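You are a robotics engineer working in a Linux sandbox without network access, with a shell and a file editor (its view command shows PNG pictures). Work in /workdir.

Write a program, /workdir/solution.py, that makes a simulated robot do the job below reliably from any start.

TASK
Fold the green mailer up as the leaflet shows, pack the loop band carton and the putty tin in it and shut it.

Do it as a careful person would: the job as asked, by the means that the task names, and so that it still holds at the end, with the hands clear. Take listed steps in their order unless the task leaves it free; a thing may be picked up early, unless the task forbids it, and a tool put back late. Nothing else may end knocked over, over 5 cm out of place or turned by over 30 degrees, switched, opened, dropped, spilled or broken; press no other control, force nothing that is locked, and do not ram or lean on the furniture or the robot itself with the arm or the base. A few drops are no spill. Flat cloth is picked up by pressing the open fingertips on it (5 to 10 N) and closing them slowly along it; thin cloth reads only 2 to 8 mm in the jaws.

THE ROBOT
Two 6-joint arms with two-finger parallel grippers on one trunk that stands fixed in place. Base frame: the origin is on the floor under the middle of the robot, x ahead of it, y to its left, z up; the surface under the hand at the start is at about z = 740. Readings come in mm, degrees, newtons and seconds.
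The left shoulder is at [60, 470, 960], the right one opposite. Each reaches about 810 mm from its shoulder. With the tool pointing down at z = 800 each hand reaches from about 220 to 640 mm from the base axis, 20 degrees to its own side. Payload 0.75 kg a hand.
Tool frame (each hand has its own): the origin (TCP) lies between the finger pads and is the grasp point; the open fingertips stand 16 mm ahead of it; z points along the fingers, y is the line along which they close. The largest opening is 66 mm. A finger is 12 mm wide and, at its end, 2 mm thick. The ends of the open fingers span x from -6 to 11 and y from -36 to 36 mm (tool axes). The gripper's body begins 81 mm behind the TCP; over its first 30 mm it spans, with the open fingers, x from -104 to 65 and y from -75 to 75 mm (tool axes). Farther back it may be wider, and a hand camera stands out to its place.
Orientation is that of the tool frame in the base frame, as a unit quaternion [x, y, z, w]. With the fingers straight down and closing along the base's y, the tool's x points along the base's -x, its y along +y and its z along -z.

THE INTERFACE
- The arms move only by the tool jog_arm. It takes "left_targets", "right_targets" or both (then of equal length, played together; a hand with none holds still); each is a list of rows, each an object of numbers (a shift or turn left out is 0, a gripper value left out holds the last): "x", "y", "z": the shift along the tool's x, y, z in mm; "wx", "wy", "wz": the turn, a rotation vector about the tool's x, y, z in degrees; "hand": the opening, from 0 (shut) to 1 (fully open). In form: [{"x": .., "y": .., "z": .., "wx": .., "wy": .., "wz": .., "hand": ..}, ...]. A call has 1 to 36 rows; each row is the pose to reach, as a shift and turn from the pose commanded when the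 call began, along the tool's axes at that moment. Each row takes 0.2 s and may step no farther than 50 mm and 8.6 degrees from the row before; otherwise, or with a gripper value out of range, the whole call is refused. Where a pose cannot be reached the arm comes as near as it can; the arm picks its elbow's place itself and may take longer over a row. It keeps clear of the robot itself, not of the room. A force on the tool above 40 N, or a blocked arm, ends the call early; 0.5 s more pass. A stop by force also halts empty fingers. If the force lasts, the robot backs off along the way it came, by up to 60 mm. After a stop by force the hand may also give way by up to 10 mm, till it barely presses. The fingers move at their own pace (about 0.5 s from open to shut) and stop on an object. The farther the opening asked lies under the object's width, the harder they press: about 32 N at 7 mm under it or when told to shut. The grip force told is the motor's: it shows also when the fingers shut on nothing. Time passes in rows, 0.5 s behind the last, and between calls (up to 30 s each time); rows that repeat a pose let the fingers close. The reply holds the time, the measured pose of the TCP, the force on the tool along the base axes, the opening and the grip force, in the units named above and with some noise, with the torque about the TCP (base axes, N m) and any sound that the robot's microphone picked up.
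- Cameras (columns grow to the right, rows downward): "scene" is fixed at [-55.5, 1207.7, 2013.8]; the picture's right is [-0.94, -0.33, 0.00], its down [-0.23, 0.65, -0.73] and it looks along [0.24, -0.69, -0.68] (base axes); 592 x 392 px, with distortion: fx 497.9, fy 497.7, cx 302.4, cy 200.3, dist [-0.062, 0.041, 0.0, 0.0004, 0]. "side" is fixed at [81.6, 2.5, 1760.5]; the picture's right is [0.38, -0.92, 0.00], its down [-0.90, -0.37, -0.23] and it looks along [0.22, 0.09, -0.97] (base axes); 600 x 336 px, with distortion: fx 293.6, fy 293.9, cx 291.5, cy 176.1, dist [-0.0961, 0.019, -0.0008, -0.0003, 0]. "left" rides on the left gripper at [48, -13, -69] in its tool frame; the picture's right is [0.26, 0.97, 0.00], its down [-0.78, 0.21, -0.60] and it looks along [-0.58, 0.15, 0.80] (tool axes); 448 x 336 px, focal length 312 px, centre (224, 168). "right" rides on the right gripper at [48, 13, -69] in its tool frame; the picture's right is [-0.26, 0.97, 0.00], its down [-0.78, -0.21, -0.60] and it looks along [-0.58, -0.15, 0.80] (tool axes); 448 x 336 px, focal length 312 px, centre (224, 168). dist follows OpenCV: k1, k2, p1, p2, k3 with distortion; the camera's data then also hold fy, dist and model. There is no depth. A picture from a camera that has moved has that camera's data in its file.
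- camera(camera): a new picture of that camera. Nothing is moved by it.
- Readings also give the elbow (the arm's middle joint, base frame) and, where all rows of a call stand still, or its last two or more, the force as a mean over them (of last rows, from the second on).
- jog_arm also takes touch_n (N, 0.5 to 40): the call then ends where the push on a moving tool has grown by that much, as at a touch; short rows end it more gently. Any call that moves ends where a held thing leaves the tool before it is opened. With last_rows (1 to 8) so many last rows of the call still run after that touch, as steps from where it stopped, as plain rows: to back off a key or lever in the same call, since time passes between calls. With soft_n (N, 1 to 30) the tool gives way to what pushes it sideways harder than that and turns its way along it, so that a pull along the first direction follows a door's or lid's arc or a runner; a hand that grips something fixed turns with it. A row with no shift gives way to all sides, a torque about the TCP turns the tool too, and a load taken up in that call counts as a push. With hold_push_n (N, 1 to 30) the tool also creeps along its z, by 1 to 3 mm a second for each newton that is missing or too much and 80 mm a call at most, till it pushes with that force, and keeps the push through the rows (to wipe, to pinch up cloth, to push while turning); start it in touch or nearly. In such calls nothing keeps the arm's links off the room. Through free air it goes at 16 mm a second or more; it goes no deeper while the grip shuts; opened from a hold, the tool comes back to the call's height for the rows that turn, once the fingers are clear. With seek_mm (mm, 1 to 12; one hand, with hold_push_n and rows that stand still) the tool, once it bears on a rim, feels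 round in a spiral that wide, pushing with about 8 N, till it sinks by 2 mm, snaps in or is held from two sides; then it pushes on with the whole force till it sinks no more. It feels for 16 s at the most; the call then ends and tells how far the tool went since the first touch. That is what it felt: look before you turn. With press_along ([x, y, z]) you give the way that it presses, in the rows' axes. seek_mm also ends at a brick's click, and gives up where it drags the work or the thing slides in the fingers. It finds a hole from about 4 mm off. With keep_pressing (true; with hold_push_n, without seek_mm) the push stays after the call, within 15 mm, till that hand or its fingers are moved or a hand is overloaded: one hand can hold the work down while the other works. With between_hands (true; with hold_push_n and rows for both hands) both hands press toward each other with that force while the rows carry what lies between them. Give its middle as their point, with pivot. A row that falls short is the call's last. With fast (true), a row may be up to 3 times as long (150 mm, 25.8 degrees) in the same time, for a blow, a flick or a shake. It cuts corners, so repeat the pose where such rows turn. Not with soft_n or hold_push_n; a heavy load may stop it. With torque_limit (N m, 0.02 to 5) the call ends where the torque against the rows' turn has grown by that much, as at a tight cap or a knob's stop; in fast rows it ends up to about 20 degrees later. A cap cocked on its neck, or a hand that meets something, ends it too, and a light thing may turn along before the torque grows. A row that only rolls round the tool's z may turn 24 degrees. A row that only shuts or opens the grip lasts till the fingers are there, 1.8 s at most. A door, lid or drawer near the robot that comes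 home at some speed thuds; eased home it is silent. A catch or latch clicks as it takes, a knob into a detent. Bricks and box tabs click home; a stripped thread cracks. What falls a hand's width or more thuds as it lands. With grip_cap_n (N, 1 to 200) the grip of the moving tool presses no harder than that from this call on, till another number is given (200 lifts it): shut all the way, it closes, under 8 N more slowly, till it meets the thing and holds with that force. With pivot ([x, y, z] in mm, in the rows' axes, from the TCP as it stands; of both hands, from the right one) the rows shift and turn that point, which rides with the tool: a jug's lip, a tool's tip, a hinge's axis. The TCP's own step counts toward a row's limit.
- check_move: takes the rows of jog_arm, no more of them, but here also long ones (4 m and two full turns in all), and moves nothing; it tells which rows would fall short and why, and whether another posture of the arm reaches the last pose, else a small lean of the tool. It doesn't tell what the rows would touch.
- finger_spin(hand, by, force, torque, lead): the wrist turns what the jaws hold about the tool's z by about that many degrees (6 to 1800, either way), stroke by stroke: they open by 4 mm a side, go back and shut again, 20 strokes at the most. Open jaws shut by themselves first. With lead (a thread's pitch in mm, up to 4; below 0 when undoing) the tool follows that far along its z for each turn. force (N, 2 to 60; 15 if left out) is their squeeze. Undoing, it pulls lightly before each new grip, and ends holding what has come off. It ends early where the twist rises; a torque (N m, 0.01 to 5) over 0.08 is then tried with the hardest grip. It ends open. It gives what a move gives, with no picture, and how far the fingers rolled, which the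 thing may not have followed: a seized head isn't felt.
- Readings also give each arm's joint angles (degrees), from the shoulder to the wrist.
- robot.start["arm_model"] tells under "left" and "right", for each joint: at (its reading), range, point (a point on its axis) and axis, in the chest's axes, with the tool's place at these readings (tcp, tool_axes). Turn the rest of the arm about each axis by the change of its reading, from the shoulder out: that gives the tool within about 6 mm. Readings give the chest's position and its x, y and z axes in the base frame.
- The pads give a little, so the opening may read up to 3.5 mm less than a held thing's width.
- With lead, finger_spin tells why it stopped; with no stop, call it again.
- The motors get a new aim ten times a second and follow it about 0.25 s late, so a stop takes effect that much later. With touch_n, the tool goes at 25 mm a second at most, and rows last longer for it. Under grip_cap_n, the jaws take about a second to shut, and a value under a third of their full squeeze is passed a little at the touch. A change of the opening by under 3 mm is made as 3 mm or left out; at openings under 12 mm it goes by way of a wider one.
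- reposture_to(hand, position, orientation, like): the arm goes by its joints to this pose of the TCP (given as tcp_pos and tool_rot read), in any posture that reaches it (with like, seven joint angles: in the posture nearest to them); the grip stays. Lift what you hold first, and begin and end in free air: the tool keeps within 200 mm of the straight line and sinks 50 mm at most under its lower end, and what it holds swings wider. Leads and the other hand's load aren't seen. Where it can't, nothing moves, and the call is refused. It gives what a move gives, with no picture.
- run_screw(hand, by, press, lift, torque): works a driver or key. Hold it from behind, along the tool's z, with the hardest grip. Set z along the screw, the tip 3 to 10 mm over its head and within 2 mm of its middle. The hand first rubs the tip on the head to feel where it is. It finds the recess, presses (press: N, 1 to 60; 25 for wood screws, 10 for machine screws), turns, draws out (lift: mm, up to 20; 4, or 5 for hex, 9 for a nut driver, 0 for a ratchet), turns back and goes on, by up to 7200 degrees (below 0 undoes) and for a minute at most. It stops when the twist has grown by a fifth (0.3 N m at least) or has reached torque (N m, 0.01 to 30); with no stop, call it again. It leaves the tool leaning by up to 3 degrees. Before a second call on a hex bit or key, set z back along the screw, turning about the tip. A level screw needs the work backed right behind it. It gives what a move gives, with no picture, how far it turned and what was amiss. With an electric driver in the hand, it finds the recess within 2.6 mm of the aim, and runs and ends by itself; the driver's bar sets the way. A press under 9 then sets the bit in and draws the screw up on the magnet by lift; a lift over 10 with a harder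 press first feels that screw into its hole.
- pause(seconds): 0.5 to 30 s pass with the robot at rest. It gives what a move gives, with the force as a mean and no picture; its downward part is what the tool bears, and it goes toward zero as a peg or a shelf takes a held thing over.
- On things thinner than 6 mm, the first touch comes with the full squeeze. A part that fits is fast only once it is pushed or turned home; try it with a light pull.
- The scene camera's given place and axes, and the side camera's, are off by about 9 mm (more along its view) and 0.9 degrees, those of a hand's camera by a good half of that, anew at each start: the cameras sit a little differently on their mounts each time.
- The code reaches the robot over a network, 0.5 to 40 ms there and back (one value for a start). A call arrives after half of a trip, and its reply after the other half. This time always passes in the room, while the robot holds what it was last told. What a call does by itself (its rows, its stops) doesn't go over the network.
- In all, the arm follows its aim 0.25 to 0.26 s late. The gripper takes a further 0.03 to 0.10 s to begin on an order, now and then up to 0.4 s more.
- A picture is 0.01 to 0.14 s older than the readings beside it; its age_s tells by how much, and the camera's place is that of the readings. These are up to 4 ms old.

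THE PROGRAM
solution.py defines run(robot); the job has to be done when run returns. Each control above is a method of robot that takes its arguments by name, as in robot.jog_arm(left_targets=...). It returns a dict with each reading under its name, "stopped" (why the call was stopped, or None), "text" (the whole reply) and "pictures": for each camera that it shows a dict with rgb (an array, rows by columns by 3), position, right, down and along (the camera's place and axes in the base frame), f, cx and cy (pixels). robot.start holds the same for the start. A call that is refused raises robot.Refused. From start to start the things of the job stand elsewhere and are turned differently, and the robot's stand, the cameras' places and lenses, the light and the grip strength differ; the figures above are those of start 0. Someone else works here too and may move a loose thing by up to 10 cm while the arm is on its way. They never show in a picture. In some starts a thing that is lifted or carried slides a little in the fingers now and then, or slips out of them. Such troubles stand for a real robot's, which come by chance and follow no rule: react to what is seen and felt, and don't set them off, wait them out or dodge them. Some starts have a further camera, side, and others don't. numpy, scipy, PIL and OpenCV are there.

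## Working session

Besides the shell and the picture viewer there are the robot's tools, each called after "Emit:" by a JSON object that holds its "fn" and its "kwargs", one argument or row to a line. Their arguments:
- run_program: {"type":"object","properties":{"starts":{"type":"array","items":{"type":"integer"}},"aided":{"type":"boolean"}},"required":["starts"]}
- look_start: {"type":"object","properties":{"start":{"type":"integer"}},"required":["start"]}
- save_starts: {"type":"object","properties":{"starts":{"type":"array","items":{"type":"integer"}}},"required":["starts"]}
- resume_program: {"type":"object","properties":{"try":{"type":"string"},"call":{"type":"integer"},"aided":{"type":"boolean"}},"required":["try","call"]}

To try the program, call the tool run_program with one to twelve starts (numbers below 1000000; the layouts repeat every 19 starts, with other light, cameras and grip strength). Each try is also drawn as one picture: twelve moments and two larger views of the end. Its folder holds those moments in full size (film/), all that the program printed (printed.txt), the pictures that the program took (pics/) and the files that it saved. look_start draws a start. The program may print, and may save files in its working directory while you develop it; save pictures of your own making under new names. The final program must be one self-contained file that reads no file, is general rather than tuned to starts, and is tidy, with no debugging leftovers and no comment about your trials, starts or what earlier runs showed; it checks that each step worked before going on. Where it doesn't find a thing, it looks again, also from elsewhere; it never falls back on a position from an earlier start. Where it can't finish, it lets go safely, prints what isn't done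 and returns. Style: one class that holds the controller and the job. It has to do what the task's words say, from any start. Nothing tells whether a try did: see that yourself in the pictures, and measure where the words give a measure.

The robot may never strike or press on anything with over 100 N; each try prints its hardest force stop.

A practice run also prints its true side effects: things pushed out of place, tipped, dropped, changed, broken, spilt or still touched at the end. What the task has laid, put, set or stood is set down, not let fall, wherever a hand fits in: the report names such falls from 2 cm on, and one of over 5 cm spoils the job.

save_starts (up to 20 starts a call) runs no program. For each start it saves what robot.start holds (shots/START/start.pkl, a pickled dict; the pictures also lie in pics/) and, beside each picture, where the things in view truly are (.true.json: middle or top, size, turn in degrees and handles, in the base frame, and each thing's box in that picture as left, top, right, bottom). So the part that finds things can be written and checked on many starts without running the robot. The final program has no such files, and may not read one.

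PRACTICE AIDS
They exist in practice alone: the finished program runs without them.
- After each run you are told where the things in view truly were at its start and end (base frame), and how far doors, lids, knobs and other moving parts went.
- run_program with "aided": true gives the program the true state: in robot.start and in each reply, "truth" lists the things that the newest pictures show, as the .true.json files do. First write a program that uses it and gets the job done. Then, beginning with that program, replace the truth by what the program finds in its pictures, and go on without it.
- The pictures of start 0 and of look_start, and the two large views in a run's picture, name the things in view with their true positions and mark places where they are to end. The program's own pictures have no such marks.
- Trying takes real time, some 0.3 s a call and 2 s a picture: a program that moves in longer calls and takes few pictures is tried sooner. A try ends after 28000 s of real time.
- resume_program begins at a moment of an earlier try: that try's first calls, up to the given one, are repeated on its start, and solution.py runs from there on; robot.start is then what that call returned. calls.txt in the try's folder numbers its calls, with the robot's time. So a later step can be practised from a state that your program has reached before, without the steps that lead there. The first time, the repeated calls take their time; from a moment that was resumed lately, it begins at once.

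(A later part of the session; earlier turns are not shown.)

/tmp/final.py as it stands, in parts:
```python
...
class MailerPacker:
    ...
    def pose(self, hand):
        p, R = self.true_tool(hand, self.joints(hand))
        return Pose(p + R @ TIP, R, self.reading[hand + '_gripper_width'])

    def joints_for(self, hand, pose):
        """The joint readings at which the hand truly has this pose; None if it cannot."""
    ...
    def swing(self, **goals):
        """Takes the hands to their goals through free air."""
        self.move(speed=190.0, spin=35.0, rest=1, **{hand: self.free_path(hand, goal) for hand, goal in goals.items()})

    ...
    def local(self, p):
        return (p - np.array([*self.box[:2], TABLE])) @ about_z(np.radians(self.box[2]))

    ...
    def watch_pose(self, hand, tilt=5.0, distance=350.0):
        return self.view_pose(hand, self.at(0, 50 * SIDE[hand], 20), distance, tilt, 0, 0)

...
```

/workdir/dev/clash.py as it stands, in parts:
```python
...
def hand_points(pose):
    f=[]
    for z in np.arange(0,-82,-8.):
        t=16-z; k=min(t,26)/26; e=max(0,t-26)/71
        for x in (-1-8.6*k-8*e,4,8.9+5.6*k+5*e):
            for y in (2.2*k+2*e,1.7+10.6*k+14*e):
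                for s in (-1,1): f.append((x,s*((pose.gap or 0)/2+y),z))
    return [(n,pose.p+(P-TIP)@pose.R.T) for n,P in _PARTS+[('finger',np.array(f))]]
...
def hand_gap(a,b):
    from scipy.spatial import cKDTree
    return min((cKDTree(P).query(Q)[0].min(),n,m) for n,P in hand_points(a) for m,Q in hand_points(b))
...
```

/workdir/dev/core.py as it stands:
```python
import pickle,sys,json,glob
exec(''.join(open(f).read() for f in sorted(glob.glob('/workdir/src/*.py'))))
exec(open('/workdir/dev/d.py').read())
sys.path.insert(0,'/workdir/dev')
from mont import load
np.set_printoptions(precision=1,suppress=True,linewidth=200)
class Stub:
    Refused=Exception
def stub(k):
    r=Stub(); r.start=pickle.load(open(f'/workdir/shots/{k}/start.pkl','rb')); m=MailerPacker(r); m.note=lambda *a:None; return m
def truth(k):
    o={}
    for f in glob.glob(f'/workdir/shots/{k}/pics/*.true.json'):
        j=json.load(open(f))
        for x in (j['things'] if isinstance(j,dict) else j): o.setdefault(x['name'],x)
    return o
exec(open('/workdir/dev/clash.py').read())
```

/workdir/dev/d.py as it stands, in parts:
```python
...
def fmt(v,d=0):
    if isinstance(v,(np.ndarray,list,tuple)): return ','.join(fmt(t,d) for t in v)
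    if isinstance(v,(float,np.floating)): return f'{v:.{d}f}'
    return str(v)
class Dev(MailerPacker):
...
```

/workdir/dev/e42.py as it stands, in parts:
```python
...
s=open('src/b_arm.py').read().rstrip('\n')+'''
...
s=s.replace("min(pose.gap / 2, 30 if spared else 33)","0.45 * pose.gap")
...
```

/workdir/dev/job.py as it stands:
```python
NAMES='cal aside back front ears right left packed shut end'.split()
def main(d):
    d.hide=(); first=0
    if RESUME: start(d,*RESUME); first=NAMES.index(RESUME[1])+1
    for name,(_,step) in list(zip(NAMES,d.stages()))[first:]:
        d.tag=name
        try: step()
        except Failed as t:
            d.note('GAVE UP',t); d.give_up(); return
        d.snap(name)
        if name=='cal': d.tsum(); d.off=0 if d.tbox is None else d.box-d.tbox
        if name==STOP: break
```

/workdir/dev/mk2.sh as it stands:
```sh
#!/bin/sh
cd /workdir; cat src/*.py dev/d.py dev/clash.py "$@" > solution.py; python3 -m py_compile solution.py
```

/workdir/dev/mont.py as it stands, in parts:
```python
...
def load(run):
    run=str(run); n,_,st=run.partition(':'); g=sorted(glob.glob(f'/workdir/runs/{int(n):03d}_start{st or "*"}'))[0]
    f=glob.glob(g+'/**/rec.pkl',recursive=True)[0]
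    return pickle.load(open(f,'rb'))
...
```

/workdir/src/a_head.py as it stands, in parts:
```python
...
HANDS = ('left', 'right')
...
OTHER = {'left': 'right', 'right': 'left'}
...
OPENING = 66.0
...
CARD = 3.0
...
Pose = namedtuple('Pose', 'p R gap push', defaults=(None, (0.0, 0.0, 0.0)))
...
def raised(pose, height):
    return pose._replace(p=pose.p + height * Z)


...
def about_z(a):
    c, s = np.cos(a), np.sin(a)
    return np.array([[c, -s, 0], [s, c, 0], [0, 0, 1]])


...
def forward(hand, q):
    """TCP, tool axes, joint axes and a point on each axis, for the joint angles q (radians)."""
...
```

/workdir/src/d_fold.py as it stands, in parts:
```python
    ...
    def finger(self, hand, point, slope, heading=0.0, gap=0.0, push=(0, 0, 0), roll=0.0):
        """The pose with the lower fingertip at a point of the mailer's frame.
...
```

```bash
cd /workdir; cat src/f_pack.py
```

```text
    # ---------------------------------------------------------------- the carton and the tin

    def over_floor(self, place):
        return (np.abs(self.local(place[:3])[:2]) < (62, 98)).all()

    def spot_item(self, item, picture):
        """The best fit of a thing's place (x, y, z, heading) in a picture, and how good it is."""
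        (eye, axes), best = picture['camera'], (None, 0.0)
        for patch in patches(tint(picture['rgb'], item) * picture['usable'] > 1):
            ray = rays_of(picture, axes, patch.mean(0))[0]
            spot = eye + ray * (TABLE + 15 - eye[2]) / min(ray[2], -0.01)
            if 140 < spot[0] < 760 and abs(spot[1]) < 620:
                floor = TABLE + CARD * self.over_floor(spot)
                fitter, spin = (fit_carton, 90) if item is CARTON else (fit_tin, 0)
                fit = fitter(picture, patch, lambda x: (turns(Z, x[:, 3]), x[:, :3]), [*spot[:2], floor, 0], [28, 28, 0, spin])
                best = max(best, fit, key=lambda fit: fit[1])
        return best

    def look_at(self, spot, distance):
        """A picture of a spot on the table, taken with the hand of that side; None if it is out of reach."""
        hand = 'left' if spot[1] > 0 else 'right'
        for tilt in (-20, 0, 20):
            pose = self.view_pose(hand, np.array([*spot[:2], TABLE]), distance, tilt, 0, 0)
            if self.joints_for(hand, pose) is not None and self.room(pose) > 20:
                self.travel(hand, pose)
                return self.look(hand)
        return None

    def travel(self, hand, goal):
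        """Takes one hand to a pose, over the mailer, with the other hand out of the way."""
        if abs(self.aim[OTHER[hand]].p[1]) < 300:
            self.swing(**{OTHER[hand]: self.park_pose(OTHER[hand])})
        self.swing(**{hand: goal})

    def find(self, item):
        """Looks for a thing where it was last seen, then farther and farther from there."""
        last = self.places.get(item.name, (330, 330 if item is CARTON else -330))[:2]
        spots = [(x, y * side) for x, y in SEARCH_SPOTS for side in (1, -1)]
        for spot in [last] + sorted(spots, key=lambda spot: np.hypot(*np.subtract(spot, last))):
            for distance, enough in ((380, 0.6), (280, 0.35)):
                picture = self.look_at(spot, distance)
                spot, quality = self.spot_item(item, picture) if picture else (None, 0.0)
                self.note('look', item.name, spot, quality, self.titem(item))
                if quality < 0.25:
                    break
                if quality > enough:
                    self.places[item.name] = spot
                    return spot
        raise Failed(f'the {item.name} was not found')

    @staticmethod
    def corners(item, place):
        return place[:3] + item.corners @ turn(place[3] * Z).T

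    @staticmethod
    def item_grip(item, place, tilt, gap=OPENING):
        """The pose that grips a thing at this place; the hand leans away from its camera's side."""
        frame = turn(place[3] * Z)
        return Pose(place[:3] + frame @ [-item.offset, 0, 4.5], frame @ turn(-tilt * Y) @ tool_axes(-Z, X), gap)

    def ease(self, hand, pose):
        """How much room a pose has: to the stand and the mailer, and to the ends of the joints' ranges."""
        joints = [self.joints_for(hand, raised(pose, lift)) for lift in (0, 80)]
        if any(q is None for q in joints):
            return -np.inf
        spare = np.degrees(np.minimum(joints - JOINT_MIN - [0, 0, 0.2, 0, 0, 0], JOINT_MAX - joints)).min()
        return min(self.room(pose), self.card_room([pose], 30)[0], spare, 15)

    def draw_out(self, hand, item, place, toward):
        """Slides a thing that the open hand cannot get at toward a spot with more room, with a finger on its top."""
        top, way = place[:3] + ITEM_HEIGHT * Z, np.append(toward - place[:2], 0)
        way *= min(1.0, 60 / (np.linalg.norm(way) + 1e-6))
        pose = max((Pose(top, self.view_pose(hand, top, 0, tilt, heading, 0).R, 0.0)
                    for tilt in (0, -15, 15, -30, 30, 42) for heading in (0, 35, -35)),
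                   key=lambda pose: min(self.ease(hand, pose), self.ease(hand, pose._replace(p=top + way))))
        if self.ease(hand, pose) < 5:
            raise Failed(f'the {item.name} lies out of reach')
        self.travel(hand, raised(pose, 80))
        self.press(**{hand: pose._replace(push=-4 * Z)})
        self.move(**{hand: pose._replace(p=top + way, push=way / 40 - 4 * Z)}, speed=40, rest=1)
        self.let_up([hand], 80)
        self.places[item.name] = top + way

    def take(self, item, goals):
        """Grips a thing in a way that suits one of the goals; gives the hand, its tilt and that goal."""
        for _ in range(6):
            place = self.find(item)
            hand = 'left' if place[1] > 0 else 'right'
            choices = [(place + [0, 0, 0, spin], tilt, goal) for tilt in (10, 0, 16) for goal in goals(hand)
                       for spin in range(0, 360, item.alike)]
            place, tilt, goal = max(choices, key=lambda choice: self.merit(hand, item, *choice))
            grip = self.item_grip(item, place, tilt)
            if self.ease(hand, grip) < 9:
                self.draw_out(hand, item, place, goal[:2] if self.over_floor(place) else (310, 320 * SIDE[hand]))
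                continue
            peek = grip._replace(p=grip.p + 85 * Z + (item.offset + 35 - tilt) * turn(place[3] * Z)[:, 0])
            if self.joints_for(hand, peek) is None or min(self.room(peek), self.card_room([peek], 30)[0]) < 10:
                peek = raised(grip, 85)
            self.travel(hand, peek)
            seen, quality = self.spot_item(item, self.look(hand))
            self.note('peek', seen, quality, 'grip', place, tilt, goal, self.titem(item))
            if quality < 0.4 or np.linalg.norm(seen[:2] - place[:2]) > 12:
                self.move(**{hand: raised(peek, 60)})
                continue
            place = np.append(seen[:3], place[3] + (item is CARTON) * ((seen[3] - place[3] + 90) % 180 - 90))
            grip = self.item_grip(item, place, tilt)
            self.move(**{hand: raised(grip, 50)})
            self.move(**{hand: grip}, speed=60, rest=1)
            if self.pose(hand).p[2] < grip.p[2] + 5:
                self.move(**{hand: grip._replace(gap=item.width - 6)}, rest=4)
                self.note('gripped', self.reading[hand + '_gripper_width'], self.reading[hand + '_finger_force'])
                if self.holds(hand, item):
                    return hand, tilt, goal
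            self.let_go(hand, OPENING)
        raise Failed(f'the {item.name} could not be gripped')

    def merit(self, hand, item, place, tilt, goal):
        """How good a grip is: with room at both ends of the way, and with little rolling of the wrist between them."""
        grips = [self.item_grip(item, end, tilt) for end in (place, goal)]
        first, last = (self.joints_for(hand, grip) for grip in grips)
        if first is None or last is None:
            return -np.inf
        return min(self.ease(hand, grip) for grip in grips) - 0.01 * np.degrees(abs(first[5] - last[5]))

    def holds(self, hand, item):
        width, force = self.reading[hand + '_gripper_width'], self.reading[hand + '_finger_force']
        return abs(width - item.width + 1) < 4.5 and force > 6

    def let_go(self, hand, gap, height=110):
        here = self.aim[hand]._replace(gap=gap)
        self.move(**{hand: here}, rest=3)
        self.move(**{hand: here._replace(p=np.append(here.p[:2], TABLE + height))}, speed=100)
        self.move(**{hand: self.aim[hand]._replace(gap=OPENING)}, rest=2)

    def route(self, start, goal):
        """The poses by which a thing is carried: low over the table, round the lid and over the side wall."""
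        def at(pose, height, aside=0.0):
            v = self.local(pose.p)[1]
            outward = self.way(0, np.sign(v) * max(aside - abs(v), 0), 0)
            return pose._replace(p=np.append(pose.p[:2], TABLE + height) + outward)

        if self.angles['back'] < 30:
            return [at(start, 32), at(goal, 32)]
        if abs(self.local(start.p)[1]) < 190:
            return [at(start, 88), at(goal, 88)]
        gate = goal._replace(p=self.at(self.local(goal.p)[0], np.sign(self.local(start.p)[1]), 0))
        return [at(start, 32), at(start, 36, 275), at(gate, 40, 275), at(gate, 88, 175), at(goal, 88)]

    def carry(self, item, goals):
        """Picks a thing up and sets it down at a goal; tells whether it stayed in the fingers."""
        hand, tilt, goal = self.take(item, goals)
        down = self.item_grip(item, goal, tilt, item.width - 6)
        self.load = hand, item, [self.aim[hand]]
        for pose in self.route(self.aim[hand], down):
            if self.holds(hand, item):
                self.swing(**{hand: pose})
                self.load[2].append(pose)
        if self.holds(hand, item):
            shift = (self.slid(hand, item, tilt) if item is CARTON else 0.0) * turn(goal[3] * Z)[:, 0]
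            self.move(**{hand: [pose._replace(p=pose.p - shift) for pose in (self.aim[hand], down)]}, speed=50, rest=1)
        kept, self.load = self.holds(hand, item), None
        self.note('carried', kept, self.pose(hand).p - down.p, self.titem(item))
        self.places[item.name] = self.pose(hand).p
        self.let_go(hand, item.width + 8)
        return kept

    def put_back(self):
        """Takes the carried thing back along its way and sets it down where it was."""
        (hand, item, poses), self.load = self.load, None
        if self.holds(hand, item):
            self.move(**{hand: poses[::-1]}, speed=80, rest=1)
        self.let_go(hand, item.width + 8)

    def slid(self, hand, item, tilt):
        """How far a held thing lies along its length from where it was gripped."""
        picture, pose = self.look(hand), self.pose(hand)
        frame = pose.R @ self.item_grip(item, np.zeros(4), tilt).R.T

        def poses(x):
            return frame @ turns(Y, x[:, 3]), pose.p + ([item.offset, 0, -4.5] + x[:, :3]) @ frame.T

        fits = [fit_carton(picture, patch, poses, [0, 0, 0, 0], [16, 0, 8, 12])
                for patch in patches(tint(picture['rgb'], item) > 1)]
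        shift, quality = max(fits, key=lambda fit: fit[1], default=(None, 0.0))
        self.note('slid', shift, quality)
        return shift[0] - np.clip(shift[0], -2, 2) if quality > 0.2 else 0.0

    def clutter(self, item, spot):
        """The share of a patch of table, large enough for a thing, that does not look bare."""
        picture = self.look_at(spot, 330)
        if picture is None:
            return 1.0
        length, width, _ = item.corners.max(0) + 12
        patch = np.array([(x, y, 0) for x in np.arange(-length, length, 3) for y in np.arange(-width, width, 3)])
        pixels = project(picture, *picture['camera'], patch + [*spot, TABLE])
        shades = np.log([sample(picture['rgb'][..., k].astype(float), pixels) + 10 for k in range(3)]).T
        return np.mean(np.abs(shades - np.median(shades, 0)).max(1) > 0.5)

    def set_aside(self, item):
        """Moves a thing that lies where the hands will sweep while they fold."""
        for _ in range(5):
            place = self.find(item)
            x, y, _ = np.abs(self.corners(item, place)).T
            if not (((y < 292) & (x < 555)) | ((y < 385) & (352 < x) & (x < 550))).any():
                return
            clutter = {}
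            for x, y in item.spots:
                spot = x, y * np.sign(place[1])
                clutter[spot] = self.clutter(item, spot)
                if clutter[spot] < 0.01:
                    break
            self.note('clutter', clutter)
            spot = min(clutter, key=clutter.get)
            goals = [np.array([*spot, TABLE, spin]) for spin in range(0, 360, item.alike)]
            self.attempt(lambda: self.carry(item, lambda hand: goals))
        raise Failed(f'the {item.name} could not be moved out of the way')

    def pack(self, item):
        """Sets a thing down on the mailer's floor, on the side that is still free."""
        def berths(hand):
            u, v = item.berth
            others = [self.local(self.places[name][:3])[1] for name in self.packed]
            return [np.append(self.at(u, v * (-np.sign(others[0]) if others else SIDE[hand]), CARD), self.box[2])]

        self.carry(item, berths)

    def lies_inside(self, item):
        """Whether a thing lies on the mailer's floor, clear of where the flap and the wings go."""
        corners = np.array([self.local(corner) for corner in self.corners(item, self.find(item))])
        self.note('packed', corners.min(0), corners.max(0))
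        return corners[:, 0].min() > -55 and corners[:, 0].max() < 64 and np.abs(corners[:, 1]).max() < 82
```

```bash
cd /workdir; cat dev/clash.py; cat dev/dry.py | head -50; sed -n '/SNAP aside/,/SNAP back/p' runs/080_start306/log.txt | tail -3 | cut -c1-200; for r in runs/070_* runs/071_*; do echo -n "$(basename $r | cut -c10-):$(grep -c reposture $r/calls.txt) "; done
```

```text
def _grid(lo,hi,n=4):
    g=np.stack(np.meshgrid(*[np.linspace(a,b,max(2,int((b-a)/14)+1)) for a,b in zip(lo,hi)]),-1).reshape(-1,3)
    return g[(np.isclose(g,lo)|np.isclose(g,hi)).any(1)]
_PARTS=[(n,_grid(*p)) for n,p in zip(('rail','cam','housing','motor'),HAND_PARTS)]
def hand_points(pose):
    f=[]
    for z in np.arange(0,-82,-8.):
        t=16-z; k=min(t,26)/26; e=max(0,t-26)/71
        for x in (-1-8.6*k-8*e,4,8.9+5.6*k+5*e):
            for y in (2.2*k+2*e,1.7+10.6*k+14*e):
                for s in (-1,1): f.append((x,s*((pose.gap or 0)/2+y),z))
    return [(n,pose.p+(P-TIP)@pose.R.T) for n,P in _PARTS+[('finger',np.array(f))]]
_SD=ndimage.distance_transform_edt(np.pad(SHEET[::4,::4]==0,60,constant_values=True))
def card_gap(d,pose,angles,skip=()):
    out=[]
    T,S=shaped(angles)
    for n,P in hand_points(pose):
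        L=(P-[*d.box[:2],TABLE])@about_z(np.radians(d.box[2]))
        out.append((L[:,2].min(),n,'table')); out.append((np.maximum(P[:,0]-STAND_FRONT,P[:,2]-STAND_TOP).min(),n,'stand'))
        for k,name in enumerate(PANELS):
            if n=='finger' and name in skip: continue
            q=(L-S[k])@T[k]; c=np.clip(q,BOUNDS[k,0],BOUNDS[k,1]); ij=np.int32(c[:,:2]-SHEET_CORNER+60.5)
            out.append((np.hypot(np.linalg.norm(q-c,axis=1),_SD[ij[:,1],ij[:,0]]).min(),n,name))
    return sorted(o for o in out if not(o[1]=='finger' and o[2]=='table' and 'table' in skip))
def hand_gap(a,b):
    from scipy.spatial import cKDTree
    return min((cKDTree(P).query(Q)[0].min(),n,m) for n,P in hand_points(a) for m,Q in hand_points(b))
def report(d,angles,skip=(),lim=15,**poses):
    o=[]
    for h,p in poses.items():
        q=inverse(h,p.p-p.R@TIP,p.R); g=card_gap(d,p,angles,skip)
        o.append(f"{h[0]} {'UNREACH' if q is None else fmt(np.degrees(q[2:]))} "+' '.join(f'{n}/{m}:{v:.0f}' for v,n,m in g[:3] if v<lim))
    if len(poses)==2: o.append('hh %.0f %s/%s'%hand_gap(*poses.values()))
    return ' | '.join(o)
def jmargin(h,p):
    q=inverse(h,p.p-p.R@TIP,p.R)
    if q is None: return -50
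    q=np.degrees(q); return min(q[2]-35,q[4]-8,126-q[4],175-abs(q[3]),175-abs(q[5]),70-q[1])
exec(open('/workdir/dev/core.py').read())
import inspect as _i
class _R:
    def __init__(s,d): s.d=d
    def pause(s,**k): return s.d.reading
class Dry(MailerPacker):
    lim=6
    def __init__(s,box,angles={}):
        MailerPacker.__init__(s,stub(16).robot); s.robot=_R(s); s.box=np.array(box,float); s.angles.update(angles); s.lines={}; s.T=0
        s.aim={h:s.park_pose(h) for h in HANDS}
    def note(s,*a): pass
    def tsum(s): return ''
    def shot(s,*a,**k): pass
    def locate(s,*a,**k): pass
    def pose(s,h): return s.aim[h] if h in s.aim and hasattr(s,'lines') else MailerPacker.pose(s,h)
    def joints(s,h): return s.joints_for(h,s.aim[h]) if hasattr(s,'lines') else MailerPacker.joints(s,h)
    def motor_rows(s,h,poses): return [(p,0,0) for p in poses]
    def play(s,plan):
        fr=[f for f in _i.stack()[2:] if f.function not in('move','swing','withdraw','press','hold','let_up','<module>')]
        where=' '.join(f'{f.function}:{f.lineno}' for f in fr[:2][::-1]) if fr else 'top'
        n=len(next(iter(plan.values()))); s.T+=n*0.2+0.5; bad={}
        for k in list(range(0,n,2))+[n-1]:
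            for h,rows in plan.items(): s.aim[h]=rows[k][0]
            for h in plan:
                p=s.aim[h]; j=jmargin(h,p)
                if j<0: q=inverse(h,p.p-p.R@TIP,p.R); bad[h[0]+' joints']=min(bad.get(h[0]+' joints',(99,)),(j,fmt(np.degrees(q)) if q is not None else ''))
                for g,a,b in card_gap(s,p,s.angles,('table',)):
                    if g<s.lim and (a!='finger' or (s.fingers and b not in s.touch and g<2)): key=f'{h[0]} {a}/{b}'; bad[key]=min(bad.get(key,(99,)),(g,k/n))
            g,a,b=hand_gap(s.aim['left'],s.aim['right'])
            if g<20: bad['hh']=min(bad.get('hh',(99,)),(g,a+'/'+b))
        if bad: print(where,'; '.join(f'{k} {fmt(v[0])} ({fmt(v[1],1)})' for k,v in bad.items()))
        return 0
    fingers=False; touch=()
141 detour left 0.00,30.00,0.00 20 18.80
144 LOC 408,4,-3 d 0.2,1.4,0.0 sh 0.73 BW=88(89) LBE=-35(-32) LLW=0(-0) RBE=-35(-32)
144 SNAP back
114:4 115:2 116:3 117:4 118:2 119:2 120:2 121:2 122:6 123:4 124:4 125:2 126:2 127:2 128:2 129:2 130:4 131:2 132:2 205:4 224:2 235:17 254:2 273:5 
```

```bash
cd /workdir; cat > /tmp/t.py <<'EOF'
exec(open('/workdir/dev/dry.py').read())
from scipy.spatial import cKDTree
def arm(d,h):
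    q=d.joints_for(h,d.aim[h]); p,R,ax,pts=forward(h,q)
    return np.linspace(pts[2],pts[3],20)
class D(Dry):
    def play(s,plan):
        n=len(next(iter(plan.values()))); o=[]
        for k in range(n):
            for h,rows in plan.items(): s.aim[h]=rows[k][0]
            g=hand_gap(s.aim['left'],s.aim['right'])
            fa=min(cKDTree(arm(s,OTHER[h])).query(np.vstack([P for _,P in hand_points(s.aim[h])]))[0].min() for h in HANDS)
            o.append(f'{k+1}:{g[0]:.0f}{g[1][0]}{g[2][0]}')
        print(' '.join(o)); return 0
for box in [(408,4,-3),(415,0,0),(402,18,-6),(428,-18,6)]:
    d=D(box,{'back':88,'left back ear':-33,'right back ear':-33})
    d.aim={h:d.watch_pose(h) for h in HANDS}
    print(box)
    d.swing(right=raised(d.finger('right', (-8, -86, CARD), 48),70),left=d.finger('left', (-128, -58, 70), 80, 90, OPENING, roll=180))
EOF
python3 /tmp/t.py
```

```text
(408, 4, -3)
1:98hh 2:74hh 3:61hh 4:50hh 5:33hr 6:4hr 7:2hr 8:3hr 9:7hr 10:5hr 11:11hc 12:14hc 13:14hc
(415, 0, 0)
1:95hh 2:72hh 3:60hh 4:48hh 5:27hr 6:5hr 7:4hr 8:4hr 9:7hr 10:6hr 11:11hc 12:14hc 13:14hc
(402, 18, -6)
1:99hh 2:76hh 3:62hh 4:52hh 5:39hr 6:11hr 7:7hr 8:6hr 9:7hr 10:4hr 11:9hc 12:14hc 13:14hc
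(428, -18, 6)Traceback (most recent call last):
  File "/tmp/t.py", line 19, in <module>
    d.swing(right=raised(d.finger('right', (-8, -86, CARD), 48),70),left=d.finger('left', (-128, -58, 70), 80, 90, OPENING, roll=180))
    ~~~~~~~^^^^^^^^^^^^^^^^^^^^^^^^^^^^^^^^^^^^^^^^^^^^^^^^^^^^^^^^^^^^^^^^^^^^^^^^^^^^^^^^^^^^^^^^^^^^^^^^^^^^^^^^^^^^^^^^^^^^^^^^^^^
  File "<string>", line 587, in swing
  File "<string>", line 593, in free_path
Failed: the left hand cannot reach [339.0, -86.0, 816.0]
```

```bash
cd /workdir; sed -n 1,200p dev/fake.py | cut -c1-220; cat src/e_shut.py
```

```text
# smoke test of solution.py on a kinematic stand-in (world follows the controller's belief): python3 dev/fake.py START
import sys,os,pickle,glob,json,time
os.makedirs('/tmp/fake',exist_ok=True); os.chdir('/tmp/fake')
G={}; exec(compile(open('/workdir/solution.py').read(),'solution.py','exec'),G); globals().update({k:v for k,v in G.items() if not k.startswith('__')})
_pry=MailerPacker.pry; MailerPacker.pry=lambda s,*a:_pry(s,*a) or True
K=int(sys.argv[1]); Item.__hash__=lambda s:hash(s.name)
class Fake:
    class Refused(Exception): pass
    def __init__(s):
        s.start=pickle.load(open(f'/workdir/shots/{K}/start.pkl','rb')); s.r={k:v for k,v in s.start.items() if k!='pictures'}; s.n=0; s.t=0; s.pics=0
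        T={}
        for f in glob.glob(f'/workdir/shots/{K}/pics/*.true.json'):
            j=json.load(open(f))
            for x in (j['things'] if isinstance(j,dict) else j): T.setdefault(x['name'],x)
        m=T['green mailer']; s.box=np.array([*m['centre'][:2],m['yaw']+90.]); s.items={i:np.array([*T[i.name]['centre'][:2],740,T[i.name]['yaw']],float) for i in(CARTON,TIN)}
        s.cmd={h:(np.array(s.r[h+'_tcp_pos'],float),Rotation.from_quat(s.r[h+'_tool_rot']).as_matrix()) for h in HANDS}; s.held={}; s.mount={}
        for h in HANDS:
            c,A=camera_pose(s.start['pictures'][h]); p,R=s.cmd[h]; s.mount[h]=R.T@(c-p),R.T@A
    def me(s):
        f=sys._getframe()
        while not isinstance(f.f_locals.get('self'),MailerPacker): f=f.f_back
        return f.f_locals['self']
    def reply(s,text='',pics={}):
        s.n+=1; me=s.me()
        for h in HANDS:
            p,R=s.cmd[h]; q=inverse(h,p,R); a=me.aim[h]
            w=me.loads(h,q,(0,0,0))[0]; p,R=forward(h,q-np.radians(JOINT_BIAS+JOINT_SAG*w))[:2]
            s.r[h+'_tcp_pos']=p.tolist(); s.r[h+'_tool_rot']=Rotation.from_matrix(R).as_quat().tolist()
            if h in s.held:
                i,d,dy=s.held[h]; s.items[i]=np.append(p+R@d,np.degrees(np.arctan2(R[1,1],R[0,1]))+dy)
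        return dict(s.r,text=text,stopped=None,pictures=pics,t=s.t)
    def jog_arm(s,left_targets=None,right_targets=None,**k):
        for h,rows in zip(HANDS,(left_targets,right_targets)):
            if not rows: continue
            assert len(rows)<=36; a=np.zeros(6)
            for r in rows:
                b=np.array([r[c] for c in('x','y','z','wx','wy','wz')])
                assert np.linalg.norm(b[:3]-a[:3])<50 and np.linalg.norm(rotvec(turn(a[3:]).T@turn(b[3:])))<8.6,('row too long',b-a); a=b
            p,R=s.cmd[h]; p,R=s.cmd[h]=p+R@a[:3],R@turn(a[3:]); g=r['hand']*66; s.r[h+'_finger_force']=30.*(g<1); n=len(rows)
            if h in s.held and g>s.held[h][0].width: i=s.held.pop(h)[0]; s.items[i][2]=743 if abs(s.items[i][1])<120 else 740
            for i,x in s.items.items():
                if g<i.width and np.linalg.norm(x[:3]-p)<40 and h not in s.held: s.held[h]=i,R.T@(x[:3]-p),x[3]-np.degrees(np.arctan2(R[1,1],R[0,1]))
            if h in s.held: g=s.held[h][0].width-1; s.r[h+'_finger_force']=20.
            s.r[h+'_gripper_width']=max(g,1.5)
        s.t+=0.2*n+0.5
        return s.reply('click, click')
    def reposture_to(s,hand,position,orientation): s.cmd[hand]=np.array(position),Rotation.from_quat(orientation).as_matrix(); return s.reply()
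    def pause(s,seconds): s.t+=seconds; return s.reply()
    def camera(s,camera):
        pic=dict(s.start['pictures'][camera]); me=s.me(); s.pics+=1
        if camera in HANDS:
            p,R=np.array(s.r[camera+'_tcp_pos']),Rotation.from_quat(s.r[camera+'_tool_rot']).as_matrix(); c,A=s.mount[camera]; cam=p+R@c,R@A
            if me.box is not None and len(me.sightings)>10 and 'right' in me.clear_view: s.box=me.box.copy()
            im=np.full((336,448,3),(200,195,195),np.uint8); B=about_z(-np.radians(s.box[2]))
            uv=np.stack(np.meshgrid(np.arange(448),np.arange(336)),-1).reshape(-1,2)
            dep,gr=cast(shaped(me.angles),B@(cam[0]-[*s.box[:2],740]),rays_of(pic,B@cam[1],uv))
            im[np.isfinite(dep).reshape(336,448)]=(170,130,80); im[gr.reshape(336,448)]=(45,105,60)
            for i,x in s.items.items():
                P=me.corners(i,x)
                if ((P-cam[0])@cam[1][:,2]).min()>5: cv2.fillConvexPoly(im,cv2.convexHull(np.int32(project(pic,*cam,P)*8)),(200,160,30) if i is CARTON else (200,60,50),shift=3)
                if i is CARTON and ((P-cam[0])@cam[1][:,2]).min()>5: cv2.fillConvexPoly(im,cv2.convexHull(np.int32(project(pic,*cam,x[:3]+np.array([(u,v,19) for u in(-50,50) for v in(8,25)])@turn(x[3]*Z).T)*8)),(50,50,60
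            g=s.r[camera+'_gripper_width']
            for sg in(1,-1):
                P=np.array([(-1.05,33,16),(8.91,33,16),(8.91,34.67,16),(14.49,45.26,-10),(-9.67,35.24,-10),(-15,38,-35),(18,52,-35)])+[0,g/2-33,0]
                cv2.fillConvexPoly(im,cv2.convexHull(np.int32(project(pic,c,A,P*[1,sg,1])*8)),(50,50,50),shift=3)
            pic['rgb']=cv2.GaussianBlur(im,(0,0),0.7)
        return s.reply(pics={camera:pic})
t=time.time(); f=Fake(); G['run'](f); print('calls',f.n,'pics',f.pics,'sim s',round(f.t),'cpu',round(time.time()-t))
if os.path.exists('log.txt'): print(''.join(l[:170]+'\n' for l in open('log.txt').read().split('\n')[-int(sys.argv[2]) if len(sys.argv)>2 else 0:] if 'heard' not in l and 'click, click' not in l))

    # ---------------------------------------------------------------- shutting

    def wing_grip(self, hand, wing, lid, gap=0.0, back=0.0):
        side = SIDE[hand]
        fingers = self.way(-cos(18), -side * sin(18), 0)
        flat = Pose(self.at(208, 117 * side, CARD / 2) - back * fingers, tool_axes(fingers, self.way(0, side, 0)), gap)
        return self.carried(flat, hand + ' wing', {}, {'back': self.angles['back'], 'lid': lid, hand + ' wing': wing})

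    def fold_wings(self):
        """Turns both wings in and lowers the lid till the linings hold them."""
        def grips(*states, **more):
            return {hand: [self.wing_grip(hand, self.angles[hand + ' wing'] if wing is None else wing, lid, **more)
                           for wing, lid in states] for hand in HANDS}

        lid = self.angles['lid']
        self.swing(**{hand: self.wing_grip(hand, self.angles[hand + ' wing'], lid, 40, 70) for hand in HANDS})
        self.move(**grips((None, lid), gap=40), speed=80)
        self.pinch(**grips((None, lid)))
        self.note('pinched', self.tsum())
        self.move(**grips(*[(wing, 0) for wing in np.linspace(10, 94, 7)]), speed=40, spin=20, rest=2)
        self.note('turned', self.tsum())
        self.move(**grips(*[(94, lid) for lid in np.linspace(10, 55, 6)]), speed=40, spin=20, rest=2)
        self.note('lowered', self.tsum())
        self.wait(10)
        self.move(**grips((90, 48)), speed=40)
        self.move(**grips((90, 48), gap=14), rest=3)
        self.note('opened', self.tsum())
        self.withdraw(left=55, right=55)
        self.move(**{hand: pose._replace(p=pose.p + self.way(0, 70 * SIDE[hand], 30)) for hand, pose in self.aim.items()})
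        self.angles.update({'left wing': 88.0, 'right wing': 88.0, 'lid': 40.0})

    def flap_grip(self, flap, lid, gap=0.0, back=0.0):
        flat = Pose(self.at(280, 69 + back, CARD / 2), tool_axes(self.way(0, -1, 0), self.way(1, 0, 0)), gap)
        return self.carried(flat, 'flap', {}, {'back': self.angles['back'], 'lid': lid, 'flap': flap})

    def fold_flap(self):
        """Breaks the flap's crease, with the other hand on the rim."""
        lid, flap = self.angles['lid'], self.angles['flap']
        self.hold('right', self.finger('right', (-5, -94.5, 67), 50, 10), 12, left=self.flap_grip(flap, lid, 40, 70))
        self.move(left=self.flap_grip(flap, lid, 40), speed=80)
        self.pinch(left=self.flap_grip(flap, lid))
        self.note('pinched', self.tsum())
        self.move(left=[self.flap_grip(bend, 45 if lid < 52 else 22) for bend in np.linspace(10, 99, 8)],
                  speed=40, spin=25, rest=2)
        self.note('turned', self.tsum())
        self.wait(10)
        self.move(left=[self.flap_grip(bend, 45) for bend in (90, 75, 60)], speed=40, spin=25)
        self.move(left=self.flap_grip(60, 45, 20), rest=3)
        self.withdraw(left=70)
        self.angles.update({'lid': 45.0, 'flap': 60.0})

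    def fork(self, flap, lid, force=0.0, off=0.0, wider=0.0, least_slope=55):
        """The pose with one fingertip on the lid and one on the flap, astride the crease between them."""
        angles = {**self.angles, 'lid': lid, 'flap': flap}
        upper, lower = self.on('lid', (214, -30, 0), angles), self.on('flap', (276, -30, 0), angles)
        square = 180 - lid - flap / 2
        slope, gap = np.clip(square, least_slope, 82), np.linalg.norm(lower - upper) + wider
        across, inward = self.way(-sin(slope), 0, -cos(slope)), self.way(cos(slope), 0, -sin(slope))
        fingers = cos(22) * inward + self.way(0, -sin(22), 0)
        middle = lower - across * gap / 2 if square > slope else upper + across * gap / 2
        return Pose(middle - off * fingers, tool_axes(fingers, self.way(0, 1, 0)), gap,
                    self.way(force * sin(lid), 0, -force * cos(lid)))

    def tuck_flap(self):
        """Leads the flap down behind the front wall and presses the lid shut."""
        lid, flap = self.angles['lid'], self.angles['flap']
        held = self.aim['right']._replace(push=-22 * Z)
        self.swing(left=self.fork(flap, lid, off=60))
        self.move(left=self.fork(flap, lid, off=6), right=held, speed=80)
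        for state in [(flap, lid, 0)] + SHUT_PATH:
            pose = self.fork(*state)
            self.move(left=pose, right=held._replace(push=held.push - pose.push * [1, 1, 0]), speed=25, spin=15)
            self.note('pushed', state, self.pose('left').p - pose.p, self.tsum())
        self.move(left=self.fork(110, 72, wider=22, least_slope=68), right=held, speed=25, rest=2)
        self.note('opened', self.tsum())
        pose = self.aim['left']
        self.move(left=[pose._replace(p=pose.p + self.on('lid', (214, 0, 0), {**self.angles, 'lid': lid})
                                      - self.on('lid', (214, 0, 0), {**self.angles, 'lid': 72}), push=-4 * Z)
                        for lid in (75, 82, 91)], speed=25, rest=2)
        self.note('shut', self.tsum())
        self.wait(15)
        self.let_up(['left'], 40)
        self.angles.update({'lid': 88.0, 'flap': 92.0})

    def press_lid(self):
        """Presses the lid down when its flap is inside the front wall already."""
        def presser(lid, force=0.0):
            tip = self.local(self.on('lid', (220, 0, 0), {**self.angles, 'lid': lid}))
            return self.finger('left', tip, 70, push=-force * Z)

        now = self.angles['lid']
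        self.swing(left=raised(presser(now), 50))
        self.move(left=presser(now - 4), speed=80)
        self.move(left=[presser(lid, 6) for lid in np.linspace(now, 91, 4)], speed=25, rest=2)
        self.wait(25)
        self.let_up(['left'], 40)
```

```bash
cd /workdir; cat > dev/audit.py <<'EOF'
# appended to the dev build: prints calls in which the hands come near each other
import inspect as _i
from scipy.spatial import cKDTree as _T
_play=Dev.play
def _aplay(s,plan):
    fr=[f.function for f in _i.stack()[1:] if f.function not in('move','swing','withdraw','press','hold','let_up','<module>','<lambda>')][:2]
    aim=dict(s.aim); best=(99,); n=len(next(iter(plan.values()))); arm=999
    for k in range(n):
        for h,rows in plan.items(): aim[h]=rows[k][0]
        if np.linalg.norm(aim['left'].p-aim['right'].p)>450: continue
        best=min(best,(*hand_gap(aim['left'],aim['right']),k+1,n))
        for h in HANDS:
            q=s.joints_for(h,aim[h])
            if q is not None:
                pts=forward(h,q)[3]; arm=min(arm,_T(np.linspace(pts[2],pts[3],30)).query(np.vstack([P for _,P in hand_points(aim[OTHER[h]])]))[0].min())
    if best[0]<25 or arm<70: print('NEAR',s.n,fr[::-1],'/'.join(plan),fmt(best),'arm %.0f'%arm)
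    return _play(s,plan)
Dev.play=_aplay
EOF
echo "RESUME=None; STOP=''" > dev/cfg.py; sh dev/mk2.sh dev/h.py dev/job.py dev/cfg.py dev/audit.py; timeout 550 python3 dev/fake.py 2 1 2>&1 | grep -E "NEAR|calls|Error" | cut -c1-150
```

```text
NEAR 127 ['step', 'raise_front'] right/left 6,housing,rail,9,13 arm 105
NEAR 128 ['step', 'raise_front'] right 17,rail,rail,1,4 arm 98
NEAR 130 ['<genexpr>', 'pry'] left 17,rail,rail,4,4 arm 99
NEAR 131 ['pry', 'meet_edge'] left 14,housing,cam,2,4 arm 105
NEAR 132 ['pry', 'meet_edge'] left 8,housing,cam,4,5 arm 105
NEAR 133 ['<genexpr>', 'pry'] left 4,housing,cam,2,5 arm 99
NEAR 134 ['<genexpr>', 'pry'] left 3,housing,cam,12,20 arm 99
NEAR 135 ['pry', 'meet_edge'] left 24,rail,rail,1,5 arm 113
NEAR 137 ['<genexpr>', 'pry'] left/right 8,housing,cam,5,18 arm 94
NEAR 314 ['attempt', 'fold_wings'] left/right 13,rail,rail,28,30 arm 122
NEAR 315 ['attempt', 'fold_wings'] left/right 13,rail,rail,1,20 arm 122
NEAR 317 ['attempt', 'fold_wings'] left/right 19,rail,rail,1,2 arm 129
NEAR 318 ['attempt', 'fold_wings'] left/right 24,rail,rail,1,4 arm 133
NEAR 319 ['attempt', 'fold_wings'] left/right 24,rail,rail,1,2 arm 133
calls 354 pics 64 sim s 748 cpu 59
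```

```bash
cd /workdir; python3 - <<'EOF'
import glob,re
for n in (66,67,68,69,72,80):
  o=[]
  for r in sorted(glob.glob(f'/workdir/runs/{n:03d}_*')):
    st=None; s=''
    for l in open(r+'/log.txt'):
        if 'SNAP' in l: st=l.split()[-1]
        m=re.match(r'\d+ pry ([\d.-]+) ([\d.-]+),([\d.-]+),([\d.-]+)',l)
        if m and st=='back':
            fw=re.search(r'FW:([\d.-]+)',l); s+='Y' if fw and float(fw[1])>25 else 'n'
    o.append(r.split('start')[1]+':'+s)
  print(n,' '.join(o))
EOF
ls dev | grep -E "src_|final_"; for d in dev/src_0*; do echo $d; grep -n -A3 "if self.angles\['front'\] < 10" $d/d_fold.py | cut -c1-140; done
```

```text
66 10:nnY 12:nY 13:nY 15: 16:nY 17: 18:Y 2:nY 4: 5:nY 6:Y 8:nY
67 13:nY 14:Y 15:nnnY 17:Y 18:nnY 20:nY 21:nY 3:nY 4:Y 5:Y 7:nnn 8:Y
68 38:nY 39:nY 40:Y 44:nnnnnnnnY 45:Y 47:Y 48:Y 49:nnY 50:nY 51:Y 53:nY 54:nY
69 44:
72 130:n 235:nnY
80 300:Y 301:Y 302:nnnY 303:Y 304:Y 305:Y 306:nY 307:Y 308:nY 309:nnY 310:nnY 311:nnY
final_070.py
src_064
src_065
src_067
src_068
src_070
dev/src_064
dev/src_065
235:        if self.angles['front'] < 10:
236-            self.hold('right', self.finger('right', (-25, -85, CARD), 48), 13,
237-                      left=self.finger('left', (-128, -30, 70), 80, 90, OPENING, roll=180))
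238-            self.pry_up('left', ['front'], (-124.1, -30), 45, 180)
dev/src_067
239:        if self.angles['front'] < 10:
240-            self.hold('right', self.finger('right', (-25, -85, CARD), 48), 13,
241-                      left=self.finger('left', (-128, -30, 70), 80, 90, OPENING, roll=180))
242-            self.pry_up('left', ['front'], (-124.1, -30), 45, 180)
dev/src_068
239:        if self.angles['front'] < 10:
240-            self.hold('right', self.finger('right', (-8, -86, CARD), 48), 15,
241-                      left=self.finger('left', (-128, -58, 70), 80, 90, OPENING, roll=180))
242-            self.pry_up('left', ['front'], (-124.1, -58), 45, 180)
dev/src_070
241:        if self.angles['front'] < 10:
242-            self.hold('right', self.finger('right', (-8, -86, CARD), 48), 15,
243-                      left=self.finger('left', (-128, -58, 70), 80, 90, OPENING, roll=180))
244-            self.pry_up('left', ['front'], (-124.1, -58), 45, 180)
```

```bash
cd /workdir; cat dev/ang.py; for s in 302 309 300; do sed -n '/SNAP back/,/SNAP front/p' runs/080_start$s/log.txt | grep -E "chink|pry " | sed -E 's/ (BW|LBE|RBE|LLW):[0-9.-]+//g' | cut -c1-100; done
```

```text
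exec(open('/workdir/dev/core.py').read())
rec=load(sys.argv[1]); a,b=map(int,sys.argv[2].split('-')); h=sys.argv[3]; keys=sys.argv[4].split(','); d=stub(16)
for r in rec:
    if a<=r['n']<=b and 'aim' in r:
        d.reading=r['reply']; d.errors=r['errors']; d.box=r['box']; p=d.pose(h); A=Pose(*r['aim'][h]); B=about_z(-np.radians(d.box[2])); t={}; at=''
        for x in r['reply'].get('truth',[]):
            if x['name']=='green mailer': at='@%d,%d y%d'%(*x['centre'][:2],x['yaw']+90)
            elif 'now' in x: t[''.join(w[0] for w in x['name'].split()[2:]).upper()]=x['now']
        print(r['n'],'aim',fmt(d.local(A.p)),'g',fmt(A.gap),'err',fmt(B@(p.p-A.p)),'F',fmt(B@r['reply'][h+'_ft_force']),at,' '.join(f'{k}:{t[k]:.0f}' for k in keys if k in t))
147 chink 3.00 @413,4,741 y-1 t0
150 pry 5.37 12.33,2.84,2.88 @414,5,741 y-1 t0
156 chink 3.00 @414,5,741 y-1 t0
159 pry 6.88 10.84,3.72,2.26 @416,6,741 y-2 t0
165 chink 3.00 @416,6,741 y-2 t0
168 pry 8.33 11.92,5.76,1.17 @418,6,741 y-3 t0
175 chink 4.00 @419,6,741 y-3 t0 FW:3.9
178 pry 9.92 -5.12,1.06,-7.01 @419,5,742 y-3 t0 FW:38.6
146 chink 3.00 @416,6,741 y1 t0
149 pry 4.64 10.93,3.71,-0.77 @416,6,741 y1 t0
157 chink 5.00 @417,6,741 y1 t0
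160 pry 5.46 15.09,6.62,0.41 @418,7,741 y0 t0 FW:12.2
166 chink 3.00 @418,7,741 y0 t0 FW:14.4
169 pry 13.36 2.07,2.98,-4.73 @418,7,742 y0 t0 FW:52.4
119 chink 4.00 @413,3,741 y1 t0
122 pry 4.97 -5.02,1.45,-8.33 @414,4,741 y0 t0 FW:36.1
```

```bash
cd /workdir; cat > dev/ang2.py <<'EOF'
exec(open('/workdir/dev/core.py').read())
rec=load(sys.argv[1]); a,b=map(int,sys.argv[2].split('-')); h=sys.argv[3]; keys=sys.argv[4].split(','); d=stub(16)
for r in rec:
    if a<=r['n']<=b and 'aim' in r:
        d.reading=r['reply']; d.errors=r['errors']; d.box=r['box']; p=d.pose(h); A=Pose(*r['aim'][h]); B=about_z(-np.radians(d.box[2])); t={}; at=''
        low=lambda P:d.local(P.p-P.R[:,1]*np.sign(P.R[2,1])*A.gap/2)
        for x in r['reply'].get('truth',[]):
            if x['name']=='green mailer': at='@%d,%d y%d'%(*x['centre'][:2],x['yaw']+90)
            elif 'now' in x: t[''.join(w[0] for w in x['name'].split()[2:]).upper()]=x['now']
        print(r['n'],'aim',fmt(low(A),1),'push',fmt(B@A.push,1),'is',fmt(low(p),1),'F',fmt(B@r['reply'][h+'_ft_force']),at,' '.join(f'{k}:{t[k]:.1f}' for k in keys if k in t))
EOF
python3 dev/ang2.py 80:302 142-178 left FW; echo;  python3 dev/ang2.py 80:300 113-122 left FW
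```

```text
142 aim -128.0,-58.0,70.0 push 0.0,0.0,0.0 is -127.7,-59.9,71.5 F -7,16,1 @412,4 y-1 FW:0.4
143 aim -128.1,-58.0,8.5 push 0.0,0.0,0.0 is -129.4,-59.8,9.2 F 1,-2,5 @412,4 y-1 FW:0.4
144 aim -128.1,-58.0,0.5 push 0.0,0.0,-2.6 is -130.2,-59.4,0.1 F -3,8,8 @412,4 y-1 FW:0.4
145 aim -124.1,-58.0,-0.4 push 4.0,-0.0,-1.5 is -123.2,-57.7,-0.1 F -6,3,5 @412,4 y-1 FW:0.3
146 aim -123.2,-57.7,3.1 push 4.0,-0.0,0.0 is -123.1,-57.6,2.9 F -3,-1,-8 @412,4 y-1 FW:2.8
147 aim -128.1,-58.0,2.5 push 0.0,0.0,0.0 is -127.6,-58.4,2.6 F 9,-21,-7 @413,4 y-1 FW:1.3
148 aim -128.1,-58.0,0.5 push 0.0,0.0,-2.6 is -130.5,-59.0,0.5 F 3,-11,8 @413,5 y-1 FW:1.3
149 aim -124.1,-58.0,-0.0 push 4.0,-0.0,-1.5 is -122.7,-59.4,0.4 F -9,18,5 @413,5 y-1 FW:1.0
150 aim -105.5,-59.4,45.2 push 3.0,0.0,0.0 is -93.1,-56.6,48.0 F -1,2,-5 @414,5 y-1 FW:0.0
151 aim -138.1,-58.0,32.0 push 0.0,0.0,0.0 is -138.2,-59.1,31.6 F 8,-22,-6 @414,5 y-1 FW:0.0
152 aim -128.1,-58.0,8.5 push 0.0,0.0,0.0 is -124.3,-57.9,9.0 F -8,19,3 @414,5 y-1 FW:0.0
153 aim -128.1,-58.0,0.5 push 0.0,0.0,-2.6 is -124.5,-59.7,1.2 F 0,-1,4 @414,5 y-1 FW:0.0
154 aim -124.1,-58.0,0.7 push 4.0,-0.0,-1.5 is -121.6,-57.1,0.6 F -10,17,3 @414,5 y-1 FW:0.2
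155 aim -121.6,-57.1,4.2 push 4.0,-0.0,0.0 is -121.3,-57.1,4.5 F 5,-24,-9 @414,5 y-1 FW:3.8
156 aim -128.1,-58.0,2.5 push 0.0,0.0,0.0 is -126.6,-58.5,3.0 F 9,-24,-6 @414,5 y-1 FW:1.2
157 aim -128.1,-58.0,0.5 push 0.0,0.0,-2.6 is -128.0,-58.9,0.4 F -2,2,6 @414,5 y-1 FW:1.2
158 aim -124.1,-58.0,-0.1 push 4.0,-0.0,-1.5 is -121.2,-56.6,0.3 F -10,19,4 @415,5 y-1 FW:0.9
159 aim -103.9,-56.6,45.2 push 3.0,0.0,0.0 is -93.1,-52.9,47.4 F 0,-1,-6 @416,6 y-2 FW:0.0
160 aim -138.1,-58.0,32.0 push 0.0,0.0,0.0 is -137.6,-59.6,32.3 F 6,-20,-5 @416,6 y-2 FW:0.0
161 aim -128.1,-58.0,8.5 push 0.0,0.0,0.0 is -126.5,-58.2,9.7 F -8,18,2 @416,6 y-2 FW:0.0
162 aim -128.1,-58.0,0.5 push 0.0,0.0,-2.6 is -127.2,-60.9,0.5 F 0,-3,3 @416,6 y-2 FW:0.0
163 aim -124.1,-58.0,0.0 push 4.0,-0.0,-1.5 is -120.7,-57.4,0.3 F -9,17,5 @416,6 y-2 FW:0.0
164 aim -120.7,-57.4,3.5 push 4.0,-0.0,0.0 is -120.7,-57.4,2.9 F -6,6,-2 @416,6 y-2 FW:2.4
165 aim -128.1,-58.0,2.5 push 0.0,0.0,0.0 is -127.5,-58.7,3.3 F 10,-23,-6 @416,6 y-2 FW:1.1
166 aim -128.1,-58.0,0.5 push 0.0,0.0,-2.6 is -129.9,-58.8,0.4 F 3,-10,8 @416,6 y-2 FW:1.1
167 aim -124.1,-58.0,-0.1 push 4.0,-0.0,-1.5 is -119.8,-54.6,0.6 F -9,13,4 @417,5 y-2 FW:1.0
168 aim -102.5,-54.6,45.1 push 3.0,0.0,0.0 is -90.6,-48.9,46.3 F 1,-4,-7 @418,6 y-3 FW:1.4
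169 aim -138.1,-58.0,31.9 push 0.0,0.0,0.0 is -138.4,-58.3,31.1 F 7,-22,-5 @418,6 y-3 FW:1.4
170 aim -128.1,-58.0,8.5 push 0.0,0.0,0.0 is -124.5,-55.7,9.2 F -7,18,3 @418,6 y-3 FW:1.4
171 aim -128.1,-58.0,0.5 push 0.0,0.0,-2.6 is -125.7,-58.1,0.1 F -6,15,6 @418,6 y-3 FW:1.4
172 aim -124.1,-58.0,-0.4 push 4.0,-0.0,-1.5 is -119.8,-57.1,0.1 F -10,17,5 @418,6 y-3 FW:1.4
173 aim -119.8,-57.1,3.1 push 4.0,-0.0,0.0 is -119.3,-56.8,0.9 F -5,2,-2 @418,6 y-3 FW:2.2
174 aim -119.8,-57.1,4.1 push 4.0,-0.0,0.0 is -118.9,-56.9,4.3 F -2,-2,-4 @418,6 y-3 FW:5.1
175 aim -128.1,-58.0,2.5 push 0.0,0.0,0.0 is -127.5,-58.1,2.9 F 9,-22,-6 @419,6 y-3 FW:3.9
176 aim -128.1,-58.0,0.5 push 0.0,0.0,-2.6 is -129.8,-57.9,0.4 F 0,-5,9 @418,6 y-3 FW:3.9
177 aim -124.1,-58.0,-0.1 push 4.0,-0.0,-1.5 is -118.2,-54.8,0.6 F -7,14,4 @419,5 y-3 FW:3.8
178 aim -100.9,-54.8,45.1 push 3.0,0.0,0.0 is -106.0,-53.8,38.1 F -4,-1,-8 @419,5 y-3 FW:38.6

113 aim -128.0,-58.0,70.0 push 0.0,0.0,0.0 is -129.1,-59.1,69.9 F -7,18,1 @413,3 y1 FW:0.3
114 aim -128.1,-58.0,8.5 push 0.0,0.0,0.0 is -129.1,-58.9,9.5 F 1,-3,4 @413,3 y1 FW:0.3
115 aim -128.1,-58.0,0.5 push 0.0,0.0,-2.6 is -129.6,-57.6,0.9 F -2,6,9 @413,3 y1 FW:0.3
116 aim -124.1,-58.0,0.4 push 4.0,0.0,-1.5 is -123.8,-58.4,0.7 F -12,19,5 @413,3 y1 FW:0.3
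117 aim -123.8,-58.4,3.9 push 4.0,0.0,0.0 is -123.9,-58.1,2.2 F -6,5,-5 @413,3 y1 FW:1.3
118 aim -123.8,-58.4,4.9 push 4.0,0.0,0.0 is -123.5,-58.2,3.2 F -3,-2,-8 @413,3 y1 FW:2.3
119 aim -128.1,-58.0,2.5 push 0.0,0.0,0.0 is -127.1,-59.0,2.9 F 9,-22,-7 @413,3 y1 FW:1.3
120 aim -128.1,-58.0,0.5 push 0.0,0.0,-2.6 is -129.1,-59.1,1.0 F -1,2,9 @413,3 y1 FW:1.3
121 aim -124.1,-58.0,0.5 push 4.0,0.0,-1.5 is -123.1,-58.0,1.1 F -9,16,5 @413,3 y1 FW:1.2
122 aim -105.9,-58.0,45.8 push 3.0,-0.0,0.0 is -110.9,-56.6,37.4 F -2,-3,-11 @414,4 y0 FW:36.1
```

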